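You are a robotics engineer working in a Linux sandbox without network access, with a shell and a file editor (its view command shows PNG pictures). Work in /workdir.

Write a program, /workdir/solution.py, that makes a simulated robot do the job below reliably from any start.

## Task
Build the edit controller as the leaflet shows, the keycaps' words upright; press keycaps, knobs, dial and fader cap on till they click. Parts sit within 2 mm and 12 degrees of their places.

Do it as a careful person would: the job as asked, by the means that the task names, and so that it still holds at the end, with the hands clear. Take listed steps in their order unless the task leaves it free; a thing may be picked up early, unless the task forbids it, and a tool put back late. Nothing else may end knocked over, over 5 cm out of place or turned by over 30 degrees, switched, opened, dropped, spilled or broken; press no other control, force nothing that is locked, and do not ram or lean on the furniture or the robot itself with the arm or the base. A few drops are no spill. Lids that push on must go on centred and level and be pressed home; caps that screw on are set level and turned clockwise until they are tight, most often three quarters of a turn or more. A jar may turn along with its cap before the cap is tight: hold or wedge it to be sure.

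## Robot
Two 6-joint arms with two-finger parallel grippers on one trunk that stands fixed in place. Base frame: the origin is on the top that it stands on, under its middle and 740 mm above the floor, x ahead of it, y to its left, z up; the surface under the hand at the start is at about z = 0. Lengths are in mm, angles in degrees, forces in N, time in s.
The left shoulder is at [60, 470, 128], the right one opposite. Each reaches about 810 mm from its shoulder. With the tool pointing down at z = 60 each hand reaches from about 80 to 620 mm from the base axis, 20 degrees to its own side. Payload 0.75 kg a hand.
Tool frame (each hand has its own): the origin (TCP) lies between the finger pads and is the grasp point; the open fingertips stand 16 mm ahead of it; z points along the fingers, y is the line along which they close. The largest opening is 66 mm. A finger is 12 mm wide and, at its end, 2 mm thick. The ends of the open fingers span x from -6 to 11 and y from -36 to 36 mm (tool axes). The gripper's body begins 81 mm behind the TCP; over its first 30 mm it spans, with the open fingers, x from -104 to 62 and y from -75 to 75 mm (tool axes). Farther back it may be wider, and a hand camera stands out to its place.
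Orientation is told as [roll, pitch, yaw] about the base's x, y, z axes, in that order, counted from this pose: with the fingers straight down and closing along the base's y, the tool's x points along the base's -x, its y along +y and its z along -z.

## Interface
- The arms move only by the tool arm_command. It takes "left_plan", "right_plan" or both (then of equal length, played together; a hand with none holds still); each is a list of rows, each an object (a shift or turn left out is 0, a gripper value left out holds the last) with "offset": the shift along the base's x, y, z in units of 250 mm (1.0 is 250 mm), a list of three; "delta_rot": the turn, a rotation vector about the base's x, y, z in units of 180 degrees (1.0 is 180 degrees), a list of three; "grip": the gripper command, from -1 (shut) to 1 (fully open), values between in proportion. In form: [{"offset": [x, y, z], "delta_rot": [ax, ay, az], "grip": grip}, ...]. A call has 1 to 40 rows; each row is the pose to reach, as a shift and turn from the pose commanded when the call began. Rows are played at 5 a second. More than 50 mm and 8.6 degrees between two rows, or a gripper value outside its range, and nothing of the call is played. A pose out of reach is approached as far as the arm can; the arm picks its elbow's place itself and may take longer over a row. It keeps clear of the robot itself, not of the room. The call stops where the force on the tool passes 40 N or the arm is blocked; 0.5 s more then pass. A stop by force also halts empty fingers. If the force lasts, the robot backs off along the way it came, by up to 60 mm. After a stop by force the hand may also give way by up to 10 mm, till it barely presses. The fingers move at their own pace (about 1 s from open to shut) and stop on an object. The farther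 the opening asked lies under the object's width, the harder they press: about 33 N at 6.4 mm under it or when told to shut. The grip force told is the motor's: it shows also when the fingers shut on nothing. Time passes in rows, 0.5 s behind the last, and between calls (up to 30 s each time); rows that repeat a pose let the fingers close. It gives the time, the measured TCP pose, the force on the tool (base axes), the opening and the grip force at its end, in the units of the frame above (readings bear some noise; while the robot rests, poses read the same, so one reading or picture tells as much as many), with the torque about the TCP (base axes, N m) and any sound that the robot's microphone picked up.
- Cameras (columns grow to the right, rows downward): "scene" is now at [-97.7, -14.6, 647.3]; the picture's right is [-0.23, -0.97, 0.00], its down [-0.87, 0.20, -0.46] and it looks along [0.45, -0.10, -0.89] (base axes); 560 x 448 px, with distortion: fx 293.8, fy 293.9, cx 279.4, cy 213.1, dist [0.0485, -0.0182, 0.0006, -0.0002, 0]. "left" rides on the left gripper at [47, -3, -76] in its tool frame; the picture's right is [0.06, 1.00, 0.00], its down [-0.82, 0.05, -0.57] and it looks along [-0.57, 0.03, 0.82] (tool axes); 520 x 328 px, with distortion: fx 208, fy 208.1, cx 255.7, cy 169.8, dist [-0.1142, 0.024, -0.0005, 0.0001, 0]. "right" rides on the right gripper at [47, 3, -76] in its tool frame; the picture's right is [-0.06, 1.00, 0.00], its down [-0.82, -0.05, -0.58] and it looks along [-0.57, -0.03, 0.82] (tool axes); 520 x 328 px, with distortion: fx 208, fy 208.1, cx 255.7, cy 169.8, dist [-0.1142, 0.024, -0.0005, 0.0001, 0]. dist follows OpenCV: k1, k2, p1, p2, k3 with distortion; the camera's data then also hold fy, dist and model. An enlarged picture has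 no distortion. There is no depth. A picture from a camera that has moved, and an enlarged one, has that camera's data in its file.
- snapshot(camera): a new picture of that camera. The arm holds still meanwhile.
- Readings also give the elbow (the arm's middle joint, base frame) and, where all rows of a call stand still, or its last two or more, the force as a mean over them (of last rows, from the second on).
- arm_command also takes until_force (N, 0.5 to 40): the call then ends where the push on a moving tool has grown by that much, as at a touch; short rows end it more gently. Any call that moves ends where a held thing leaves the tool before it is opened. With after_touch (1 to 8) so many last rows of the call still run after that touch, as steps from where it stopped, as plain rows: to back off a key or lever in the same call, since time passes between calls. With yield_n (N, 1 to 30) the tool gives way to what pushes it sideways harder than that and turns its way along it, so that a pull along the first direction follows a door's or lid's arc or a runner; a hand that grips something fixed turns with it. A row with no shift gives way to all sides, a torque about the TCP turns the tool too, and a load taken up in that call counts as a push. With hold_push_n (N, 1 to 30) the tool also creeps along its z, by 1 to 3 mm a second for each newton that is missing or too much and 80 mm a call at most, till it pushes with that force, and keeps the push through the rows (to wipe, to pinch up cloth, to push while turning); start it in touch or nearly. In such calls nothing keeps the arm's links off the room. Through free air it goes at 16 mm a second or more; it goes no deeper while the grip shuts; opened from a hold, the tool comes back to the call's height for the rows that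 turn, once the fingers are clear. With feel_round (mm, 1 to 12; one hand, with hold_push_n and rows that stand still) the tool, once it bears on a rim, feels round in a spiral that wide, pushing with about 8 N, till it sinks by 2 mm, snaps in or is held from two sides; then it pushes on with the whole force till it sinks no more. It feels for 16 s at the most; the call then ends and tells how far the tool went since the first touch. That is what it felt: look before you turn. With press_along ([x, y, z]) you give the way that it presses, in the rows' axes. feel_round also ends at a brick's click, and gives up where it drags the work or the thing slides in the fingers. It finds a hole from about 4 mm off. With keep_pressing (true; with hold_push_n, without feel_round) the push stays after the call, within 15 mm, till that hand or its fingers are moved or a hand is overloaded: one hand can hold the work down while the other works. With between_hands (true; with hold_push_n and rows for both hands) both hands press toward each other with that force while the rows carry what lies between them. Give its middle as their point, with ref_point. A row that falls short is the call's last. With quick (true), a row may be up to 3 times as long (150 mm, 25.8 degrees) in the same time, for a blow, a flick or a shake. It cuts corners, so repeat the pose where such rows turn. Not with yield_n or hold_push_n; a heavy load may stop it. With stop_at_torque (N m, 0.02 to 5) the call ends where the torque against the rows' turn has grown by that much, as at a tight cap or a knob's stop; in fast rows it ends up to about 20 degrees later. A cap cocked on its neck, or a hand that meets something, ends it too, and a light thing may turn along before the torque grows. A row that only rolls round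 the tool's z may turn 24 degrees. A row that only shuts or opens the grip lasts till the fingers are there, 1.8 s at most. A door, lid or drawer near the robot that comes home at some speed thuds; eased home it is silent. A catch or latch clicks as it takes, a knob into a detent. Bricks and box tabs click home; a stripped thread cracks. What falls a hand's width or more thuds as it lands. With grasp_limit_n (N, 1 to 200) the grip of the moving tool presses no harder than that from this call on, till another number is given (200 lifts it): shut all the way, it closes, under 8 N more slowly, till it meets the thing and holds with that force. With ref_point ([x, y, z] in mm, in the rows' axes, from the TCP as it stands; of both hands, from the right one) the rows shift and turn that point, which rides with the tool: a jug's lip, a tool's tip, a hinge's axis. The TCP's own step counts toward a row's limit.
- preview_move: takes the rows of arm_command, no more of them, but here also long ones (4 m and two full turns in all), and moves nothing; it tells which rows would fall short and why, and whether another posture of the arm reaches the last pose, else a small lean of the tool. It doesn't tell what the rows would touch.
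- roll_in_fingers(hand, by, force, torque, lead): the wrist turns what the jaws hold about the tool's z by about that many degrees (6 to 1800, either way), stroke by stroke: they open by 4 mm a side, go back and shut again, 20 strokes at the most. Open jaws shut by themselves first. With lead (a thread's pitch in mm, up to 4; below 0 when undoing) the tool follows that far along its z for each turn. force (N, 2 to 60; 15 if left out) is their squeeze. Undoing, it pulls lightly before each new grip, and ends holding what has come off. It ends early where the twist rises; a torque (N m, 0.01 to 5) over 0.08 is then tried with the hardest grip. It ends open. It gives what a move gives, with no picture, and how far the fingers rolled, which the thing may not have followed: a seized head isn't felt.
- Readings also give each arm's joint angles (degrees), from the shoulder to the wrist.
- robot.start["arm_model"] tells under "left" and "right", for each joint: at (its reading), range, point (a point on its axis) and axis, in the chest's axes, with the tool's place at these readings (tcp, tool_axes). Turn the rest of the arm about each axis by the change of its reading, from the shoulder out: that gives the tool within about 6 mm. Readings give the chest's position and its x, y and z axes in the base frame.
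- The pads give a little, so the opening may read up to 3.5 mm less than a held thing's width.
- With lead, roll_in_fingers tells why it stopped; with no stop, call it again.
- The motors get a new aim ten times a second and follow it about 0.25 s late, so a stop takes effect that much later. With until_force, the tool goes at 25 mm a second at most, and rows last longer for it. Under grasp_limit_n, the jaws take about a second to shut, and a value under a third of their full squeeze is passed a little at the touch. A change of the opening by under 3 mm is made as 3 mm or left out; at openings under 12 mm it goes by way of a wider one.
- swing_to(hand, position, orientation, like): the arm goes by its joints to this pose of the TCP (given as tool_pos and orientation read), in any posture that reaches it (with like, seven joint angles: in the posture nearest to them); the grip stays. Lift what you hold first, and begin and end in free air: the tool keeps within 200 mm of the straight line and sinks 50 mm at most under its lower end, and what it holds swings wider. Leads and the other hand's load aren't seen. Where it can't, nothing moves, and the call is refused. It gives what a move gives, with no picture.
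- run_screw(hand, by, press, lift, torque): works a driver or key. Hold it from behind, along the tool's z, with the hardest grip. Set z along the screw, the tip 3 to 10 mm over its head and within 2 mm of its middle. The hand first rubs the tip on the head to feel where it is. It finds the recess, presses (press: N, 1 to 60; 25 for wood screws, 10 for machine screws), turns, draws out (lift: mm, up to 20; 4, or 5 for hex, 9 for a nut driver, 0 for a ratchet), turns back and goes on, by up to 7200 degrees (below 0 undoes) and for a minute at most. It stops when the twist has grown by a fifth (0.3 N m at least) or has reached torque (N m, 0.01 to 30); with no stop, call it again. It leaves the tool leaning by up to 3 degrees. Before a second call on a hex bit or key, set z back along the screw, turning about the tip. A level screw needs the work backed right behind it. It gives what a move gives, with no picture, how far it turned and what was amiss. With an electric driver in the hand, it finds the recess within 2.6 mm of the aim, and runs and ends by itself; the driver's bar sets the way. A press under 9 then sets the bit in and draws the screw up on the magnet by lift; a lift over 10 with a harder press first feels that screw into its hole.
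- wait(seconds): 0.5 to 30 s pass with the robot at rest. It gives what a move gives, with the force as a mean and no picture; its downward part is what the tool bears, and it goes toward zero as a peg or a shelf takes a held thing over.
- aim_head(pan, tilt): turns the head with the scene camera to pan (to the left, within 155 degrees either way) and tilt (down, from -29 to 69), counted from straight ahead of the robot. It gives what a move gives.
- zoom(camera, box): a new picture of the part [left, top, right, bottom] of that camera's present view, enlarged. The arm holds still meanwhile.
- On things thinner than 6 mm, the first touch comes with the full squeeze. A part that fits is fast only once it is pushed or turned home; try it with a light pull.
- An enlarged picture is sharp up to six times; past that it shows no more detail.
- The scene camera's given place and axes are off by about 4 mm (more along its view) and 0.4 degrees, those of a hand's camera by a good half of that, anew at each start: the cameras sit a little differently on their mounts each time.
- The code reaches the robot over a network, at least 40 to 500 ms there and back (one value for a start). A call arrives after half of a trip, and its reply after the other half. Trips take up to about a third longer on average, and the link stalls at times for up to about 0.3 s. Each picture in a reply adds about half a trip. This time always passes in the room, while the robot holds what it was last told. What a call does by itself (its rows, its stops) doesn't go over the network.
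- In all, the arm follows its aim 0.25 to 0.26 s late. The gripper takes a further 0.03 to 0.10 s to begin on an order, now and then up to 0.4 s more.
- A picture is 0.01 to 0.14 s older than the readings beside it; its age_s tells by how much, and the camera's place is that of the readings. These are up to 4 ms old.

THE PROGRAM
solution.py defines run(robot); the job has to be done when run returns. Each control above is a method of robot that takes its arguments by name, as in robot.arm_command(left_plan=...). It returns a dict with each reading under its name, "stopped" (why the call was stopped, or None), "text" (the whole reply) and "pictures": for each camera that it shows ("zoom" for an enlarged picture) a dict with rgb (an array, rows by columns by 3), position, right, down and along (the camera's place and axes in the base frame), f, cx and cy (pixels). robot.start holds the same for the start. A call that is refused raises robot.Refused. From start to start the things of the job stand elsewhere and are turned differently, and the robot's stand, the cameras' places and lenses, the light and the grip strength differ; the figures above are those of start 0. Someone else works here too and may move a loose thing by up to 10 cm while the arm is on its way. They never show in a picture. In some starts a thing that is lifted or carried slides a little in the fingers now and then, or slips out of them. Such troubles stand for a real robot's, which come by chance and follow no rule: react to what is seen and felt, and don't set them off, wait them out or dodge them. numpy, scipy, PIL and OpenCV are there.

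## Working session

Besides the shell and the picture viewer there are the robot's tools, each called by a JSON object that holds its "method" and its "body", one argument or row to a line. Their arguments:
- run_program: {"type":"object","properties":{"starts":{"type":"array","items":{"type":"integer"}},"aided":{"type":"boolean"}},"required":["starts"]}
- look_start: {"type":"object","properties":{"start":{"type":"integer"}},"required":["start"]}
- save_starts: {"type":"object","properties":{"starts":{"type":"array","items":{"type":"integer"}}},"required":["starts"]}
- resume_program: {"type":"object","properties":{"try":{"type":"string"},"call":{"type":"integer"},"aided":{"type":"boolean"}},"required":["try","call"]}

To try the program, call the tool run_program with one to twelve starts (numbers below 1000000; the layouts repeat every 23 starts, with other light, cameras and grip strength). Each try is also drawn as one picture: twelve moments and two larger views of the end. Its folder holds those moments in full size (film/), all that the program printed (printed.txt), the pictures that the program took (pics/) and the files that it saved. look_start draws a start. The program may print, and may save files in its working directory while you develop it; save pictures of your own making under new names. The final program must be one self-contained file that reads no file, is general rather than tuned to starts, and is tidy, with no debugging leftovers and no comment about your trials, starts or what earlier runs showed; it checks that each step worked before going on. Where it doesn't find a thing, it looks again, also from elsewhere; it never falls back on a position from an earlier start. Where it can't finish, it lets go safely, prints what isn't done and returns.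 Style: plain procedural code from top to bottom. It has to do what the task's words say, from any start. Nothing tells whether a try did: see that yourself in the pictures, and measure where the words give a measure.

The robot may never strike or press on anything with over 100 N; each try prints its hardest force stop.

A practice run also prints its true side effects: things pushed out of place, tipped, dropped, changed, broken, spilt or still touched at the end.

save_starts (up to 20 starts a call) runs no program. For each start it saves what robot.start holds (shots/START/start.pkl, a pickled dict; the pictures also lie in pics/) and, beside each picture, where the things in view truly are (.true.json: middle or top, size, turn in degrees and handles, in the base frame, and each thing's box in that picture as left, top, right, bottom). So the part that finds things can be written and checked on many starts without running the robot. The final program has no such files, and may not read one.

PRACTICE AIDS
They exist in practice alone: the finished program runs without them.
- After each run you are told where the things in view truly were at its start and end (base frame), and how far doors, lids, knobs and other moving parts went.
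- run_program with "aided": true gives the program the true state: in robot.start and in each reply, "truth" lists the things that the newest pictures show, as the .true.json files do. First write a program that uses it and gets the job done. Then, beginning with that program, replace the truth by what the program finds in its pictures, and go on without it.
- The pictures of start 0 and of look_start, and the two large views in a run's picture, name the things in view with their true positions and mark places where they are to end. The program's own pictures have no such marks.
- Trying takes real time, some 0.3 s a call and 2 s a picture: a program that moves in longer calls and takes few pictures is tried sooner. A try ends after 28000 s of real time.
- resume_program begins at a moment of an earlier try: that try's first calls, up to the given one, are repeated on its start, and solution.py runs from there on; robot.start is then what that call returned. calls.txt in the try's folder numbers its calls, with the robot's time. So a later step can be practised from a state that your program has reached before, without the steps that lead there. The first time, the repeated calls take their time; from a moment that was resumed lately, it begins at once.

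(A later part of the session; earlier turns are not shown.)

{"method": "run_program", "body": {
  "starts": [134,157,115,116,117,120,121,122,123,102,142,124]
}}

```text
start 134: the program ran to its end; ended at 1052 s after 623 calls; force stops 0; side effects: none; picture: runs/027_start134/film.png
truly, at the start (base frame, mm): controller case middle [237.0, -41.0, 37.0], turned 137.0 degrees; key switch middle [153.0, 197.0, 9.0], turned 69.0 degrees; key switch middle [232.0, 122.0, 28.0], turned -141.0 degrees; key switch middle [220.0, 267.0, 28.0], turned 126.0 degrees; key switch middle [272.0, 151.0, 28.0], turned -6.0 degrees; key switch middle [273.0, 195.0, 28.0], turned -96.0 degrees; key switch middle [291.0, 255.0, 28.0], turned 22.0 degrees; shuttle ring middle [350.0, -250.0, 21.0], turned -90.0 degrees; keycap middle [273.0, -295.0, 22.0], turned -99.0 degrees; keycap middle [215.0, -235.0, 22.0], turned -78.0 degrees; keycap middle [273.0, -355.0, 22.0], turned -85.0 degrees; keycap middle [196.0, -355.0, 22.0], turned 63.0 degrees; keycap middle [273.0, -235.0, 22.0], turned -82.0 degrees; keycap middle [215.0, -295.0, 22.0], turned -94.0 degrees; jog dial middle [342.0, -340.0, 25.0], turned -90.0 degrees; encoder knob middle [236.0, 192.0, 24.0], turned 31.0 degrees
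truly, at the end (base frame, mm): controller case middle [236.0, -41.0, 37.0], turned 136.0 degrees; key switch middle [291.0, -129.0, 47.0], turned 136.0 degrees; key switch middle [239.0, -79.0, 47.0], turned -134.0 degrees; key switch middle [326.0, -91.0, 47.0], turned 136.0 degrees; key switch middle [265.0, -104.0, 47.0], turned -44.0 degrees; shuttle ring middle [190.0, 33.0, 48.0], turned -75.0 degrees; keycap middle [291.0, -129.0, 61.0], turned 136.0 degrees; keycap middle [265.0, -104.0, 61.0], turned 136.0 degrees; keycap middle [239.0, -79.0, 61.0], turned 136.0 degrees; keycap middle [326.0, -91.0, 61.0], turned 136.0 degrees; keycap middle [300.0, -67.0, 61.0], turned 136.0 degrees; keycap middle [274.0, -42.0, 61.0], turned 136.0 degrees; jog dial middle [190.0, 34.0, 58.0], turned -45.0 degrees; encoder knob middle [160.0, -29.0, 53.0], turned 19.0 degrees; encoder knob middle [128.0, 2.0, 53.0], turned -134.0 degrees; fader cap middle [218.0, -34.0, 52.0], turned -44.0 degrees
All parts are mounted.
610 1046s END 17

start 157: the program ran to its end; ended at 932 s after 626 calls; force stops 0; side effects: none; picture: runs/027_start157/film.png
truly, at the start (base frame, mm): controller case middle [237.0, -41.0, 37.0], turned 137.0 degrees; key switch middle [153.0, 197.0, 9.0], turned 69.0 degrees; key switch middle [232.0, 122.0, 28.0], turned -141.0 degrees; key switch middle [220.0, 267.0, 28.0], turned 126.0 degrees; key switch middle [272.0, 151.0, 28.0], turned -6.0 degrees; key switch middle [273.0, 195.0, 28.0], turned -96.0 degrees; key switch middle [291.0, 255.0, 28.0], turned 22.0 degrees; shuttle ring middle [350.0, -250.0, 21.0], turned -90.0 degrees; keycap middle [273.0, -295.0, 22.0], turned -99.0 degrees; keycap middle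 [215.0, -235.0, 22.0], turned -78.0 degrees; keycap middle [273.0, -355.0, 22.0], turned -85.0 degrees; keycap middle [196.0, -355.0, 22.0], turned 63.0 degrees; keycap middle [273.0, -235.0, 22.0], turned -82.0 degrees; keycap middle [215.0, -295.0, 22.0], turned -94.0 degrees; jog dial middle [342.0, -340.0, 25.0], turned -90.0 degrees; encoder knob middle [236.0, 192.0, 24.0], turned 31.0 degrees
truly, at the end (base frame, mm): controller case middle [236.0, -41.0, 37.0], turned 136.0 degrees; key switch middle [265.0, -104.0, 47.0], turned 136.0 degrees; key switch middle [291.0, -129.0, 47.0], turned 46.0 degrees; key switch middle [326.0, -91.0, 47.0], turned -44.0 degrees; key switch middle [300.0, -67.0, 47.0], turned 136.0 degrees; key switch middle [239.0, -79.0, 47.0], turned 136.0 degrees; shuttle ring middle [189.0, 33.0, 48.0], turned -69.0 degrees; keycap middle [291.0, -129.0, 61.0], turned 136.0 degrees; keycap middle [265.0, -104.0, 61.0], turned 136.0 degrees; keycap middle [239.0, -79.0, 61.0], turned 136.0 degrees; keycap middle [326.0, -91.0, 61.0], turned 136.0 degrees; keycap middle [300.0, -67.0, 61.0], turned 136.0 degrees; keycap middle [275.0, -42.0, 61.0], turned 136.0 degrees; jog dial middle [190.0, 33.0, 58.0], turned -73.0 degrees; encoder knob middle [160.0, -29.0, 53.0], turned 18.0 degrees; encoder knob middle [128.0, 1.0, 53.0], turned -135.0 degrees
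All parts are mounted.
613 930s END 17

start 115: the program ran to its end; ended at 1231 s after 736 calls; force stops 0; side effects: none; picture: runs/027_start115/film.png
truly, at the start (base frame, mm): controller case middle [275.0, -50.0, 37.0], turned -90.0 degrees; key switch middle [150.0, 149.0, 9.0], turned 146.0 degrees; key switch middle [251.0, 252.0, 28.0], turned -30.0 degrees; key switch middle [198.0, 230.0, 28.0], turned 87.0 degrees; key switch middle [278.0, 152.0, 28.0], turned 41.0 degrees; key switch middle [250.0, 218.0, 28.0], turned -79.0 degrees; key switch middle [239.0, 149.0, 28.0], turned -160.0 degrees; shuttle ring middle [350.0, -250.0, 21.0], turned -90.0 degrees; keycap middle [291.0, -316.0, 22.0], turned -100.0 degrees; keycap middle [235.0, -299.0, 22.0], turned 94.0 degrees; keycap middle [247.0, -341.0, 22.0], turned -18.0 degrees; keycap middle [168.0, -359.0, 12.0], turned -14.0 degrees; keycap middle [273.0, -235.0, 22.0], turned -82.0 degrees; keycap middle [182.0, -284.0, 17.0], turned 122.0 degrees; jog dial middle [342.0, -340.0, 25.0], turned -90.0 degrees; encoder knob middle [170.0, -26.0, 11.0], turned -92.0 degrees
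truly, at the end (base frame, mm): controller case middle [275.0, -50.0, 37.0], turned -90.0 degrees; key switch middle [301.0, 14.0, 47.0], turned -90.0 degrees; key switch middle [249.0, 14.0, 47.0], turned 0.0 degrees; key switch middle [301.0, 50.0, 47.0], turned -90.0 degrees; key switch middle [249.0, 50.0, 47.0], turned 90.0 degrees; shuttle ring middle [253.0, -136.0, 48.0], turned -91.0 degrees; keycap middle [301.0, 50.0, 61.0], turned -90.0 degrees; keycap middle [301.0, 14.0, 61.0], turned -90.0 degrees; keycap middle [301.0, -22.0, 61.0], turned -90.0 degrees; keycap middle [249.0, 50.0, 61.0], turned -90.0 degrees; keycap middle [249.0, 14.0, 61.0], turned -90.0 degrees; keycap middle [249.0, -22.0, 61.0], turned -90.0 degrees; jog dial middle [253.0, -135.0, 58.0], turned -62.0 degrees; encoder knob middle [319.0, -158.0, 53.0], turned -177.0 degrees; encoder knob middle [319.0, -114.0, 53.0], turned 154.0 degrees; fader cap middle [283.0, -68.0, 52.0], turned 90.0 degrees
All parts are mounted.
723 1226s END 17

start 116: the program ran to its end; ended at 833 s after 607 calls; force stops 0; side effects: none; picture: runs/027_start116/film.png
truly, at the start (base frame, mm): controller case middle [275.0, -50.0, 37.0], turned -90.0 degrees; key switch middle [219.0, 115.0, 28.0], turned 30.0 degrees; key switch middle [216.0, 168.0, 28.0], turned 133.0 degrees; key switch middle [236.0, 251.0, 28.0], turned -57.0 degrees; key switch middle [264.0, 116.0, 28.0], turned -30.0 degrees; key switch middle [295.0, 185.0, 28.0], turned 9.0 degrees; key switch middle [302.0, 261.0, 28.0], turned -3.0 degrees; shuttle ring middle [350.0, -250.0, 21.0], turned -90.0 degrees; keycap middle [273.0, -295.0, 22.0], turned -99.0 degrees; keycap middle [171.0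, -210.0, 12.0], turned -5.0 degrees; keycap middle [273.0, -355.0, 22.0], turned -85.0 degrees; keycap middle [215.0, -355.0, 22.0], turned -104.0 degrees; keycap middle [273.0, -251.0, 22.0], turned -176.0 degrees; keycap middle [194.0, -294.0, 22.0], turned -9.0 degrees; jog dial middle [342.0, -340.0, 25.0], turned -90.0 degrees; encoder knob middle [313.0, 126.0, 24.0], turned 133.0 degrees
truly, at the end (base frame, mm): controller case middle [275.0, -50.0, 37.0], turned -90.0 degrees; key switch middle [301.0, 50.0, 47.0], turned 0.0 degrees; key switch middle [301.0, -22.0, 47.0], turned 90.0 degrees; key switch middle [301.0, 14.0, 47.0], turned -90.0 degrees; key switch middle [249.0, 50.0, 47.0], turned -90.0 degrees; key switch middle [249.0, -22.0, 47.0], turned 0.0 degrees; key switch middle [249.0, 14.0, 47.0], turned -90.0 degrees; shuttle ring middle [252.0, -135.0, 48.0], turned -95.0 degrees; keycap middle [301.0, 50.0, 61.0], turned -90.0 degrees; keycap middle [301.0, 14.0, 61.0], turned -90.0 degrees; keycap middle [301.0, -22.0, 61.0], turned -90.0 degrees; keycap middle [249.0, 50.0, 61.0], turned -90.0 degrees; keycap middle [249.0, 14.0, 61.0], turned -90.0 degrees; keycap middle [249.0, -22.0, 61.0], turned -90.0 degrees; jog dial middle [253.0, -135.0, 58.0], turned -61.0 degrees; encoder knob middle [319.0, -158.0, 53.0], turned 76.0 degrees
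All parts are mounted.
594 831s END 17

start 117: the program ran to its end; ended at 941 s after 641 calls; force stops 0; side effects: none; picture: runs/027_start117/film.png
truly, at the start (base frame, mm): controller case middle [275.0, -50.0, 37.0], turned -90.0 degrees; key switch middle [300.0, 208.0, 28.0], turned 1.0 degrees; key switch middle [167.0, 86.0, 9.0], turned -8.0 degrees; key switch middle [228.0, 120.0, 28.0], turned -21.0 degrees; key switch middle [273.0, 135.0, 28.0], turned -75.0 degrees; key switch middle [287.0, 173.0, 28.0], turned -47.0 degrees; key switch middle [266.0, 241.0, 28.0], turned -178.0 degrees; shuttle ring middle [350.0, -250.0, 21.0], turned -90.0 degrees; keycap middle [278.0, -314.0, 22.0], turned -87.0 degrees; keycap middle [191.0, -222.0, 22.0], turned -114.0 degrees; keycap middle [273.0, -355.0, 22.0], turned -85.0 degrees; keycap middle [173.0, -358.0, 12.0], turned 37.0 degrees; keycap middle [273.0, -235.0, 22.0], turned -82.0 degrees; keycap middle [229.0, -277.0, 22.0], turned -121.0 degrees; jog dial middle [342.0, -340.0, 25.0], turned -90.0 degrees; encoder knob middle [335.0, 135.0, 24.0], turned -90.0 degrees
truly, at the end (base frame, mm): controller case middle [275.0, -49.0, 37.0], turned -90.0 degrees; key switch middle [249.0, 51.0, 47.0], turned -90.0 degrees; key switch middle [301.0, 51.0, 47.0], turned -90.0 degrees; key switch middle [248.0, 15.0, 47.0], turned -90.0 degrees; key switch middle [300.0, 15.0, 47.0], turned 180.0 degrees; shuttle ring middle [252.0, -134.0, 48.0], turned -92.0 degrees; keycap middle [301.0, 51.0, 61.0], turned -90.0 degrees; keycap middle [300.0, 15.0, 61.0], turned -90.0 degrees; keycap middle [300.0, -21.0, 61.0], turned -90.0 degrees; keycap middle [249.0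, 51.0, 61.0], turned -91.0 degrees; keycap middle [248.0, 15.0, 61.0], turned -90.0 degrees; keycap middle [248.0, -21.0, 61.0], turned -90.0 degrees; jog dial middle [252.0, -134.0, 58.0], turned -62.0 degrees; encoder knob middle [318.0, -113.0, 53.0], turned -128.0 degrees; encoder knob middle [318.0, -157.0, 53.0], turned -173.0 degrees; fader cap middle [282.0, -67.0, 52.0], turned 90.0 degrees
All parts are mounted.
628 938s END 17

start 120: the program ran to its end; ended at 1005 s after 615 calls; force stops 0; side effects: none; picture: runs/027_start120/film.png
truly, at the start (base frame, mm): controller case middle [275.0, -50.0, 37.0], turned -90.0 degrees; key switch middle [215.0, 135.0, 28.0], turned -83.0 degrees; key switch middle [263.0, 181.0, 28.0], turned -23.0 degrees; key switch middle [150.0, 199.0, 9.0], turned -167.0 degrees; key switch middle [159.0, 62.0, 9.0], turned 15.0 degrees; key switch middle [271.0, 137.0, 28.0], turned 165.0 degrees; key switch middle [255.0, 219.0, 28.0], turned 80.0 degrees; shuttle ring middle [350.0, -250.0, 21.0], turned -90.0 degrees; keycap middle [273.0, -295.0, 22.0], turned -99.0 degrees; keycap middle [241.0, -367.0, 22.0], turned -71.0 degrees; keycap middle [289.0, -360.0, 22.0], turned -133.0 degrees; keycap middle [194.0, -348.0, 22.0], turned 66.0 degrees; keycap middle [273.0, -235.0, 22.0], turned -82.0 degrees; keycap middle [215.0, -295.0, 22.0], turned -94.0 degrees; jog dial middle [342.0, -340.0, 25.0], turned -90.0 degrees; encoder knob middle [337.0, 112.0, 24.0], turned -82.0 degrees
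truly, at the end (base frame, mm): controller case middle [275.0, -50.0, 37.0], turned -90.0 degrees; key switch middle [301.0, -22.0, 47.0], turned -90.0 degrees; key switch middle [301.0, 50.0, 47.0], turned 90.0 degrees; key switch middle [301.0, 14.0, 47.0], turned 90.0 degrees; shuttle ring middle [253.0, -136.0, 48.0], turned -89.0 degrees; keycap middle [301.0, 50.0, 61.0], turned -90.0 degrees; keycap middle [301.0, 14.0, 61.0], turned -90.0 degrees; keycap middle [301.0, -22.0, 61.0], turned -90.0 degrees; keycap middle [249.0, 50.0, 61.0], turned -90.0 degrees; keycap middle [249.0, 14.0, 61.0], turned -90.0 degrees; keycap middle [249.0, -22.0, 61.0], turned -90.0 degrees; jog dial middle [253.0, -135.0, 58.0], turned -93.0 degrees; encoder knob middle [319.0, -158.0, 53.0], turned -109.0 degrees; encoder knob middle [319.0, -114.0, 53.0], turned -180.0 degrees; fader cap middle [283.0, -68.0, 52.0], turned -89.0 degrees; edit controller leaflet middle [548.0, -395.0, 133.0], turned -88.0 degrees
All parts are mounted.
602 1000s END 17

start 121: the program ran to its end; ended at 1093 s after 565 calls; force stops 0; side effects: none; picture: runs/027_start121/film.png
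truly, at the start (base frame, mm): controller case middle [269.0, -62.0, 37.0], turned -74.0 degrees; key switch middle [231.0, 144.0, 28.0], turned -27.0 degrees; key switch middle [273.0, 223.0, 28.0], turned 166.0 degrees; key switch middle [227.0, 243.0, 28.0], turned 19.0 degrees; key switch middle [192.0, 126.0, 28.0], turned 32.0 degrees; key switch middle [161.0, 256.0, 9.0], turned -81.0 degrees; key switch middle [312.0, 255.0, 28.0], turned 118.0 degrees; shuttle ring middle [350.0, -250.0, 21.0], turned -90.0 degrees; keycap middle [260.0, -280.0, 22.0], turned -90.0 degrees; keycap middle [215.0, -235.0, 22.0], turned -78.0 degrees; keycap middle [273.0, -355.0, 22.0], turned -85.0 degrees; keycap middle [215.0, -355.0, 22.0], turned -104.0 degrees; keycap middle [273.0, -235.0, 22.0], turned -82.0 degrees; keycap middle [215.0, -295.0, 22.0], turned -94.0 degrees; jog dial middle [342.0, -340.0, 25.0], turned -90.0 degrees; encoder knob middle [316.0, 158.0, 24.0], turned 11.0 degrees
truly, at the end (base frame, mm): controller case middle [269.0, -62.0, 37.0], turned -74.0 degrees; key switch middle [226.0, -8.0, 47.0], turned 106.0 degrees; key switch middle [276.0, 6.0, 47.0], turned 106.0 degrees; shuttle ring middle [270.0, -150.0, 48.0], turned -105.0 degrees; keycap middle [266.0, 41.0, 61.0], turned -74.0 degrees; keycap middle [276.0, 6.0, 61.0], turned -74.0 degrees; keycap middle [286.0, -28.0, 61.0], turned -74.0 degrees; keycap middle [216.0, 27.0, 61.0], turned -74.0 degrees; keycap middle [226.0, -8.0, 61.0], turned -74.0 degrees; keycap middle [236.0, -42.0, 61.0], turned -74.0 degrees; jog dial middle [271.0, -150.0, 58.0], turned -76.0 degrees; encoder knob middle [329.0, -112.0, 53.0], turned -29.0 degrees; encoder knob middle [341.0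, -154.0, 53.0], turned 113.0 degrees; fader cap middle [281.0, -77.0, 52.0], turned 106.0 degrees; edit controller leaflet middle [576.0, -392.0, 133.0], turned -96.0 degrees
All parts are mounted.
552 1082s END 17

start 122: the program ran to its end; ended at 952 s after 679 calls; force stops 0; side effects: none; picture: runs/027_start122/film.png
truly, at the start (base frame, mm): controller case middle [225.0, 0.0, 37.0], turned -90.0 degrees; key switch middle [148.0, 156.0, 28.0], turned -135.0 degrees; key switch middle [92.0, 243.0, 9.0], turned -111.0 degrees; key switch middle [175.0, 230.0, 28.0], turned -117.0 degrees; key switch middle [202.0, 189.0, 28.0], turned 74.0 degrees; key switch middle [209.0, 299.0, 28.0], turned 180.0 degrees; key switch middle [249.0, 307.0, 28.0], turned -8.0 degrees; shuttle ring middle [300.0, -200.0, 21.0], turned -90.0 degrees; keycap middle [217.0, -229.0, 22.0], turned 173.0 degrees; keycap middle [165.0, -185.0, 22.0], turned -78.0 degrees; keycap middle [223.0, -305.0, 22.0], turned -85.0 degrees; keycap middle [165.0, -305.0, 22.0], turned -104.0 degrees; keycap middle [226.0, -160.0, 22.0], turned -34.0 degrees; keycap middle [119.0, -235.0, 12.0], turned -83.0 degrees; jog dial middle [292.0, -290.0, 25.0], turned -90.0 degrees; encoder knob middle [285.0, 185.0, 24.0], turned -90.0 degrees
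truly, at the end (base frame, mm): controller case middle [225.0, 0.0, 37.0], turned -90.0 degrees; key switch middle [199.0, 64.0, 47.0], turned 180.0 degrees; key switch middle [251.0, 64.0, 47.0], turned -90.0 degrees; shuttle ring middle [203.0, -85.0, 48.0], turned -90.0 degrees; keycap middle [251.0, 100.0, 61.0], turned -90.0 degrees; keycap middle [251.0, 64.0, 61.0], turned -90.0 degrees; keycap middle [251.0, 28.0, 61.0], turned -90.0 degrees; keycap middle [199.0, 100.0, 61.0], turned -90.0 degrees; keycap middle [199.0, 64.0, 61.0], turned -90.0 degrees; keycap middle [199.0, 28.0, 61.0], turned -90.0 degrees; jog dial middle [203.0, -85.0, 58.0], turned -61.0 degrees; encoder knob middle [269.0, -108.0, 53.0], turned -56.0 degrees; encoder knob middle [269.0, -64.0, 53.0], turned -67.0 degrees; fader cap middle [233.0, -18.0, 52.0], turned 90.0 degrees; edit controller leaflet middle [480.0, -351.0, 133.0], turned -80.0 degrees
All parts are mounted.
666 951s END 17

start 123: the program ran to its end; ended at 788 s after 565 calls; force stops 0; side effects: none; picture: runs/027_start123/film.png
truly, at the start (base frame, mm): controller case middle [249.0, -67.0, 37.0], turned -90.0 degrees; key switch middle [280.0, 265.0, 28.0], turned 175.0 degrees; key switch middle [282.0, 199.0, 28.0], turned 133.0 degrees; key switch middle [206.0, 100.0, 28.0], turned 32.0 degrees; key switch middle [343.0, -130.0, 28.0], turned -176.0 degrees; key switch middle [313.0, 138.0, 28.0], turned 4.0 degrees; key switch middle [211.0, 194.0, 28.0], turned -138.0 degrees; shuttle ring middle [350.0, -250.0, 21.0], turned -90.0 degrees; keycap middle [282.0, -312.0, 22.0], turned -114.0 degrees; keycap middle [224.0, -359.0, 22.0], turned 3.0 degrees; keycap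 middle [273.0, -355.0, 22.0], turned -85.0 degrees; keycap middle [171.0, -348.0, 12.0], turned 86.0 degrees; keycap middle [273.0, -235.0, 22.0], turned -82.0 degrees; keycap middle [195.0, -311.0, 22.0], turned -169.0 degrees; jog dial middle [338.0, -356.0, 25.0], turned 26.0 degrees; encoder knob middle [349.0, 139.0, 24.0], turned -23.0 degrees
truly, at the end (base frame, mm): controller case middle [249.0, -67.0, 37.0], turned -90.0 degrees; key switch middle [275.0, -39.0, 47.0], turned 180.0 degrees; key switch middle [223.0, -3.0, 47.0], turned 90.0 degrees; key switch middle [275.0, 32.0, 47.0], turned 0.0 degrees; key switch middle [223.0, 33.0, 47.0], turned 90.0 degrees; key switch middle [223.0, -39.0, 47.0], turned -90.0 degrees; key switch middle [275.0, -3.0, 47.0], turned 180.0 degrees; shuttle ring middle [226.0, -153.0, 48.0], turned -89.0 degrees; keycap middle [275.0, 32.0, 61.0], turned -90.0 degrees; keycap middle [275.0, -3.0, 61.0], turned -90.0 degrees; keycap middle [275.0, -39.0, 61.0], turned -90.0 degrees; keycap middle [223.0, 33.0, 61.0], turned -90.0 degrees; keycap middle [223.0, -3.0, 61.0], turned -90.0 degrees; keycap middle [223.0, -39.0, 61.0], turned -90.0 degrees; jog dial middle [226.0, -152.0, 58.0], turned 51.0 degrees; encoder knob middle [292.0, -175.0, 53.0], turned -81.0 degrees
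All parts are mounted.
552 787s END 17

start 102: the program ran to its end; ended at 1084 s after 757 calls; force stops 0; side effects: none; picture: runs/027_start102/film.png
truly, at the start (base frame, mm): controller case middle [275.0, -50.0, 37.0], turned -90.0 degrees; key switch middle [241.0, 180.0, 28.0], turned 42.0 degrees; key switch middle [153.0, 60.0, 9.0], turned 126.0 degrees; key switch middle [215.0, 255.0, 28.0], turned -86.0 degrees; key switch middle [148.0, 202.0, 9.0], turned -93.0 degrees; key switch middle [281.0, 206.0, 28.0], turned -52.0 degrees; key switch middle [273.0, 255.0, 28.0], turned -80.0 degrees; shuttle ring middle [342.0, -243.0, 21.0], turned 28.0 degrees; keycap middle [273.0, -295.0, 22.0], turned -99.0 degrees; keycap middle [169.0, -221.0, 7.0], turned -85.0 degrees; keycap middle [273.0, -355.0, 22.0], turned -85.0 degrees; keycap middle [213.0, -343.0, 22.0], turned 22.0 degrees; keycap middle [273.0, -235.0, 22.0], turned -82.0 degrees; keycap middle [159.0, -261.0, 7.0], turned -9.0 degrees; jog dial middle [342.0, -340.0, 25.0], turned -90.0 degrees; encoder knob middle [335.0, 135.0, 24.0], turned -90.0 degrees
truly, at the end (base frame, mm): controller case middle [275.0, -50.0, 37.0], turned -90.0 degrees; key switch middle [301.0, 14.0, 47.0], turned 0.0 degrees; key switch middle [301.0, -22.0, 47.0], turned -90.0 degrees; key switch middle [301.0, 50.0, 47.0], turned -90.0 degrees; key switch middle [249.0, 50.0, 47.0], turned -90.0 degrees; shuttle ring middle [252.0, -135.0, 48.0], turned 35.0 degrees; keycap middle [301.0, 50.0, 61.0], turned -90.0 degrees; keycap middle [301.0, 14.0, 61.0], turned -90.0 degrees; keycap middle [301.0, -22.0, 61.0], turned -90.0 degrees; keycap middle [249.0, 50.0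, 61.0], turned -90.0 degrees; keycap middle [249.0, 14.0, 61.0], turned -90.0 degrees; keycap middle [249.0, -22.0, 61.0], turned -90.0 degrees; jog dial middle [253.0, -135.0, 58.0], turned -62.0 degrees; encoder knob middle [319.0, -158.0, 53.0], turned -177.0 degrees; encoder knob middle [319.0, -114.0, 53.0], turned 82.0 degrees; fader cap middle [283.0, -68.0, 52.0], turned -90.0 degrees
All parts are mounted.
744 1083s END 17

start 142: the program ran to its end; ended at 1026 s after 658 calls; force stops 0; side effects: none; picture: runs/027_start142/film.png
truly, at the start (base frame, mm): controller case middle [219.0, -38.0, 37.0], turned 126.0 degrees; key switch middle [228.0, 156.0, 28.0], turned -46.0 degrees; key switch middle [219.0, 220.0, 28.0], turned -128.0 degrees; key switch middle [215.0, 255.0, 28.0], turned -86.0 degrees; key switch middle [273.0, 135.0, 28.0], turned -75.0 degrees; key switch middle [131.0, 154.0, 9.0], turned 21.0 degrees; key switch middle [283.0, 227.0, 28.0], turned -134.0 degrees; shuttle ring middle [350.0, -250.0, 21.0], turned -90.0 degrees; keycap middle [243.0, -312.0, 22.0], turned 27.0 degrees; keycap middle [231.0, -219.0, 22.0], turned 168.0 degrees; keycap middle [273.0, -355.0, 22.0], turned -85.0 degrees; keycap middle [215.0, -355.0, 22.0], turned -104.0 degrees; keycap middle [273.0, -235.0, 22.0], turned -82.0 degrees; keycap middle [202.0, -263.0, 22.0], turned -140.0 degrees; jog dial middle [320.0, -350.0, 25.0], turned -171.0 degrees; encoder knob middle [282.0, 185.0, 24.0], turned -59.0 degrees
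truly, at the end (base frame, mm): controller case middle [218.0, -38.0, 37.0], turned 125.0 degrees; key switch middle [276.0, -75.0, 47.0], turned -145.0 degrees; key switch middle [297.0, -105.0, 47.0], turned 125.0 degrees; key switch middle [235.0, -105.0, 47.0], turned -145.0 degrees; key switch middle [255.0, -135.0, 47.0], turned 125.0 degrees; shuttle ring middle [187.0, 43.0, 48.0], turned -110.0 degrees; keycap middle [255.0, -135.0, 61.0], turned 125.0 degrees; keycap middle [235.0, -106.0, 61.0], turned 125.0 degrees; keycap middle [214.0, -76.0, 61.0], turned 125.0 degrees; keycap middle [297.0, -105.0, 61.0], turned 125.0 degrees; keycap middle [276.0, -75.0, 61.0], turned 125.0 degrees; keycap middle [256.0, -46.0, 61.0], turned 125.0 degrees; jog dial middle [187.0, 44.0, 58.0], turned -109.0 degrees; encoder knob middle [146.0, -12.0, 53.0], turned -75.0 degrees; encoder knob middle [120.0, 24.0, 53.0], turned -132.0 degrees; fader cap middle [202.0, -28.0, 52.0], turned -56.0 degrees
All parts are mounted.
645 1022s END 17

start 124: the program ran to its end; ended at 886 s after 627 calls; force stops 0; side effects: none; picture: runs/027_start124/film.png
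truly, at the start (base frame, mm): controller case middle [228.0, -61.0, 37.0], turned 46.0 degrees; key switch middle [215.0, 135.0, 28.0], turned -83.0 degrees; key switch middle [212.0, 174.0, 28.0], turned 52.0 degrees; key switch middle [237.0, 232.0, 28.0], turned -165.0 degrees; key switch middle [149.0, 223.0, 9.0], turned -101.0 degrees; key switch middle [252.0, 124.0, 28.0], turned 84.0 degrees; key switch middle [273.0, 255.0, 28.0], turned -80.0 degrees; shuttle ring middle [350.0, -250.0, 21.0], turned -90.0 degrees; keycap middle [273.0, -295.0, 22.0], turned -99.0 degrees; keycap middle [215.0, -235.0, 22.0], turned -78.0 degrees; keycap middle [296.0, -348.0, 22.0], turned -3.0 degrees; keycap middle [226.0, -351.0, 22.0], turned -55.0 degrees; keycap middle [273.0, -235.0, 22.0], turned -82.0 degrees; keycap middle [215.0, -295.0, 22.0], turned -94.0 degrees; jog dial middle [350.0, -369.0, 25.0], turned 111.0 degrees; encoder knob middle [310.0, 126.0, 24.0], turned 15.0 degrees
truly, at the end (base frame, mm): controller case middle [227.0, -61.0, 37.0], turned 46.0 degrees; key switch middle [165.0, -89.0, 47.0], turned -44.0 degrees; key switch middle [189.0, -64.0, 47.0], turned -44.0 degrees; key switch middle [177.0, -151.0, 47.0], turned -44.0 degrees; shuttle ring middle [303.0, -16.0, 48.0], turned -68.0 degrees; keycap middle [140.0, -115.0, 61.0], turned 46.0 degrees; keycap middle [165.0, -89.0, 61.0], turned 46.0 degrees; keycap middle [189.0, -64.0, 61.0], turned 46.0 degrees; keycap middle [177.0, -151.0, 61.0], turned 46.0 degrees; keycap middle [202.0, -126.0, 61.0], turned 46.0 degrees; keycap middle [227.0, -100.0, 61.0], turned 46.0 degrees; jog dial middle [302.0, -15.0, 58.0], turned 121.0 degrees; encoder knob middle [271.0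, 47.0, 53.0], turned 2.0 degrees; encoder knob middle [240.0, 15.0, 53.0], turned 41.0 degrees; fader cap middle [234.0, -43.0, 52.0], turned 45.0 degrees; edit controller leaflet middle [541.0, -407.0, 133.0], turned -100.0 degrees
All parts are mounted.
614 885s END 17
```

```bash
cd /workdir && ls runs | tail -30 && cat sm.sh && wc -l solution.py src/*.py
```

```text
022_start87
022_start89
022_start90
023_start89
024_start89
025_start89
026_start101
026_start106
026_start107
026_start109
026_start110
026_start111
026_start112
026_start113
026_start118
026_start119
026_start132
026_start135
027_start102
027_start115
027_start116
027_start117
027_start120
027_start121
027_start122
027_start123
027_start124
027_start134
027_start142
027_start157
#!/bin/bash
# sm.sh RUN starts... : trouble summary
r=$1; shift
for s in "$@"; do f=data/r$r/$s/log.txt; echo "== $s"; grep -E "TROUBLE|MISSED|DROPPED|SHORT|s STOP (left|right)|EMPTY|UNFIT|PUT ASIDE|CLICK|AGAIN|search|LOOK AT|REFUSED|CRASH" $f | sed -E 's/\["(left|right) joints allow[^"]*",? ?/[/; s/ +/ /g' | cut -c1-120 | head -14 | tr '\n' ';'; echo -n " tries: "; grep "set on" $f | sed -E 's/.*set on ([a-zA-Z ]+) ([0-9]+) .*/\2/' | tr -d '\n'; echo -n " | hold "; grep " hold " $f | sed -E 's/.* hold [a-zA-Z ]+ ([0-9.]+) .*/\1/' | sort -n | head -3 | tr '\n' ' '; echo -n "| case "; grep " case " $f | awk '{print $4}' | sort -n | head -3 | tr '\n' ' '; echo -n "| see ";  grep " see " $f | sed -E 's/.* see [a-zA-Z ]+ ([0-9.]+) .*/\1/' | sort -n | head -3 | tr '\n' ' '; echo -n "| after ";  grep " after " $f | sed -E 's/.* after [a-zA-Z ]+ ([0-9.]+) .*/\1/' | sort -n | head -2 | tr '\n' ' '; echo -n "| cal "; grep calibrated $f | awk '{print $5}' | tr '\n' ' '; echo -n "| clicks "; grep -c SOUND $f; done
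  1693 solution.py
    96 src/a_head.py
    52 src/b_shapes.py
    63 src/b_z_parts.py
   203 src/c_fit.py
   241 src/d_arm.py
    55 src/e_calibrate.py
    96 src/f_survey.py
   212 src/g_parts.py
    50 src/h_faces.py
   183 src/i_plan.py
   318 src/j_act.py
    96 src/k_run.py
  3358 total
```

```bash
cd /workdir && mkdir -p data/r27; for s in 134 157 115 116 117 120 121 122 123 102 142 124; do [ -d data/r27/$s ] || cp -r runs/027_start$s data/r27/$s; done; ./sm.sh 27 134 157 115 116 117 120 121 122 123 102 142 124; df -h . | tail -1
```

```text
== 134
333 576s MISSED ;539 929s AGAIN [-0.4 0.3 8. ] [-0.8 -1.4 1.9] 2.13; tries: 00010100100001000100010 | hold 0.55 0.55 0.61 | case 0.68 0.71 0.73 | see 0.00 0.70 0.70 | after 0.70 0.71 | cal 8 8 | clicks 10
== 157
500 770s AGAIN [-0.3 0.5 7.8] [-0.1 -2.7 4.4] 2.75;534 816s AGAIN [0.3 -0.7 8.5] [0.2 0. 2.4] 2.38;549 836s PRESS AGAIN knob [2.8 -3.7]; tries: 01010100000001000001010 | hold 0.56 0.57 0.63 | case 0.72 0.73 0.74 | see 0.61 0.67 0.70 | after 0.69 0.71 | cal 8 8 | clicks 10
== 115
72 108s STOP left stopped in row 5 (left hand): the held thing left the tool; the commanded pose is now the measured one;72 108s SHORT left [0.1 -27.4 32.8 -0.1 -5.8 2.2] [-61.3 30.2 74.3 3.2 76.6 29.3] ['stopped in row 5 (left hand): the he;72 108s DROPPED switch [233.9 168. 126.6];72 108s TROUBLE False;209 314s STOP left stopped in row 5 (left hand): the held thing left the tool; the commanded pose is now the measured on;209 314s SHORT left [-4.7 -28.2 37.5 0. -9.7 -28.3] [-69.9 39.5 57.9 3.2 83.6 20.8] ['heard: thud', 'stopped in row 5 (l;209 314s DROPPED switch [171. 88.4 127.9];209 314s TROUBLE False;674 1161s MISSED ; tries: 00000000010012301010120001 | hold 0.56 0.62 0.63 | case 0.69 0.70 0.72 | see 0.03 0.67 0.69 | after 0.71 0.72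 | cal 6 6 | clicks 11
== 116
179 226s MISSED ; tries: 000010001012010010100120100 | hold 0.52 0.60 0.62 | case 0.71 0.74 0.75 | see 0.00 0.69 0.69 | after 0.64 0.70 | cal 7 8 | clicks 10
== 117
 tries: 00012000120000123456780000000 | hold 0.56 0.65 0.69 | case 0.71 0.75 0.76 | see 0.66 0.68 0.69 | after 0.62 0.66 | cal 7 8 | clicks 10
== 120
241 411s MISSED ; tries: 00000000101001010010001 | hold 0.54 0.65 0.67 | case 0.71 0.72 0.73 | see 0.00 0.69 0.70 | after 0.65 0.66 | cal 7 7 | clicks 10
== 121
 tries: 00001230001010101010010000 | hold 0.54 0.64 0.66 | case 0.75 0.76 0.76 | see 0.65 0.66 0.68 | after 0.64 0.66 | cal 7 8 | clicks 10
== 122
413 592s STOP right stopped in row 14 (right hand): the held thing left the tool; the commanded pose is now the measured;413 592s SHORT right [6.9 -3.8 -5.9 -11.4 3.4 15.4] [56.2 -1.9 142.7 42.1 62.7 -136.5] ['stopped in row 14 (right hand):;413 592s DROPPED PLAY keycap [74.8 -228.6 69.2];413 592s TROUBLE False; tries: 0101010101201000000010120010 | hold 0.58 0.59 0.65 | case 0.66 0.68 0.69 | see 0.63 0.63 0.67 | after 0.68 0.68 | cal 8 7 | clicks 10
== 123
 tries: 0000000010120010100000 | hold 0.57 0.65 0.65 | case 0.73 0.73 0.73 | see 0.68 0.69 0.69 | after 0.67 0.68 | cal 7 8 | clicks 10
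== 102
283 425s STOP right None [105. -157.3 59.7] ["right hand out of reach, approached as far as the arm can: row 16 (row 16:;283 425s SHORT right [-1. -2.5 1.2 1.5 -1.7 -1.4] [90.8 21.7 102.3 -12.7 88.2 -20.8] ["right hand out of reach, approach;283 425s MISSED ;309 454s STOP right stopped in row 1 (right hand): the held thing left the tool; the commanded pose is now the measured ;319 470s EMPTY MARK keycap [86.9 -213.5 7. ];590 886s MISSED ; tries: 00101000000000010000 | hold 0.46 0.56 0.60 | case 0.70 0.71 0.71 | see 0.00 0.00 0.00 | after 0.61 0.62 | cal 7 8 | clicks 10
== 142
554 892s AGAIN [0.4 -0.5 8.2] [0.7 0. 2.8] 2.48;568 912s PRESS AGAIN knob [-1.7 -4.3];582 934s MISSED ; tries: 0001010101010101010120101001001 | hold 0.52 0.52 0.60 | case 0.75 0.75 0.76 | see 0.07 0.70 0.72 | after 0.70 0.70 | cal 8 8 | clicks 10
== 124
 tries: 01001010120101010101010101010001 | hold 0.56 0.57 0.57 | case 0.69 0.70 0.70 | see 0.68 0.73 0.73 | after 0.63 0.67 | cal 7 8 | clicks 10
/dev/vda        252G  9.3G   72G  12% /
```

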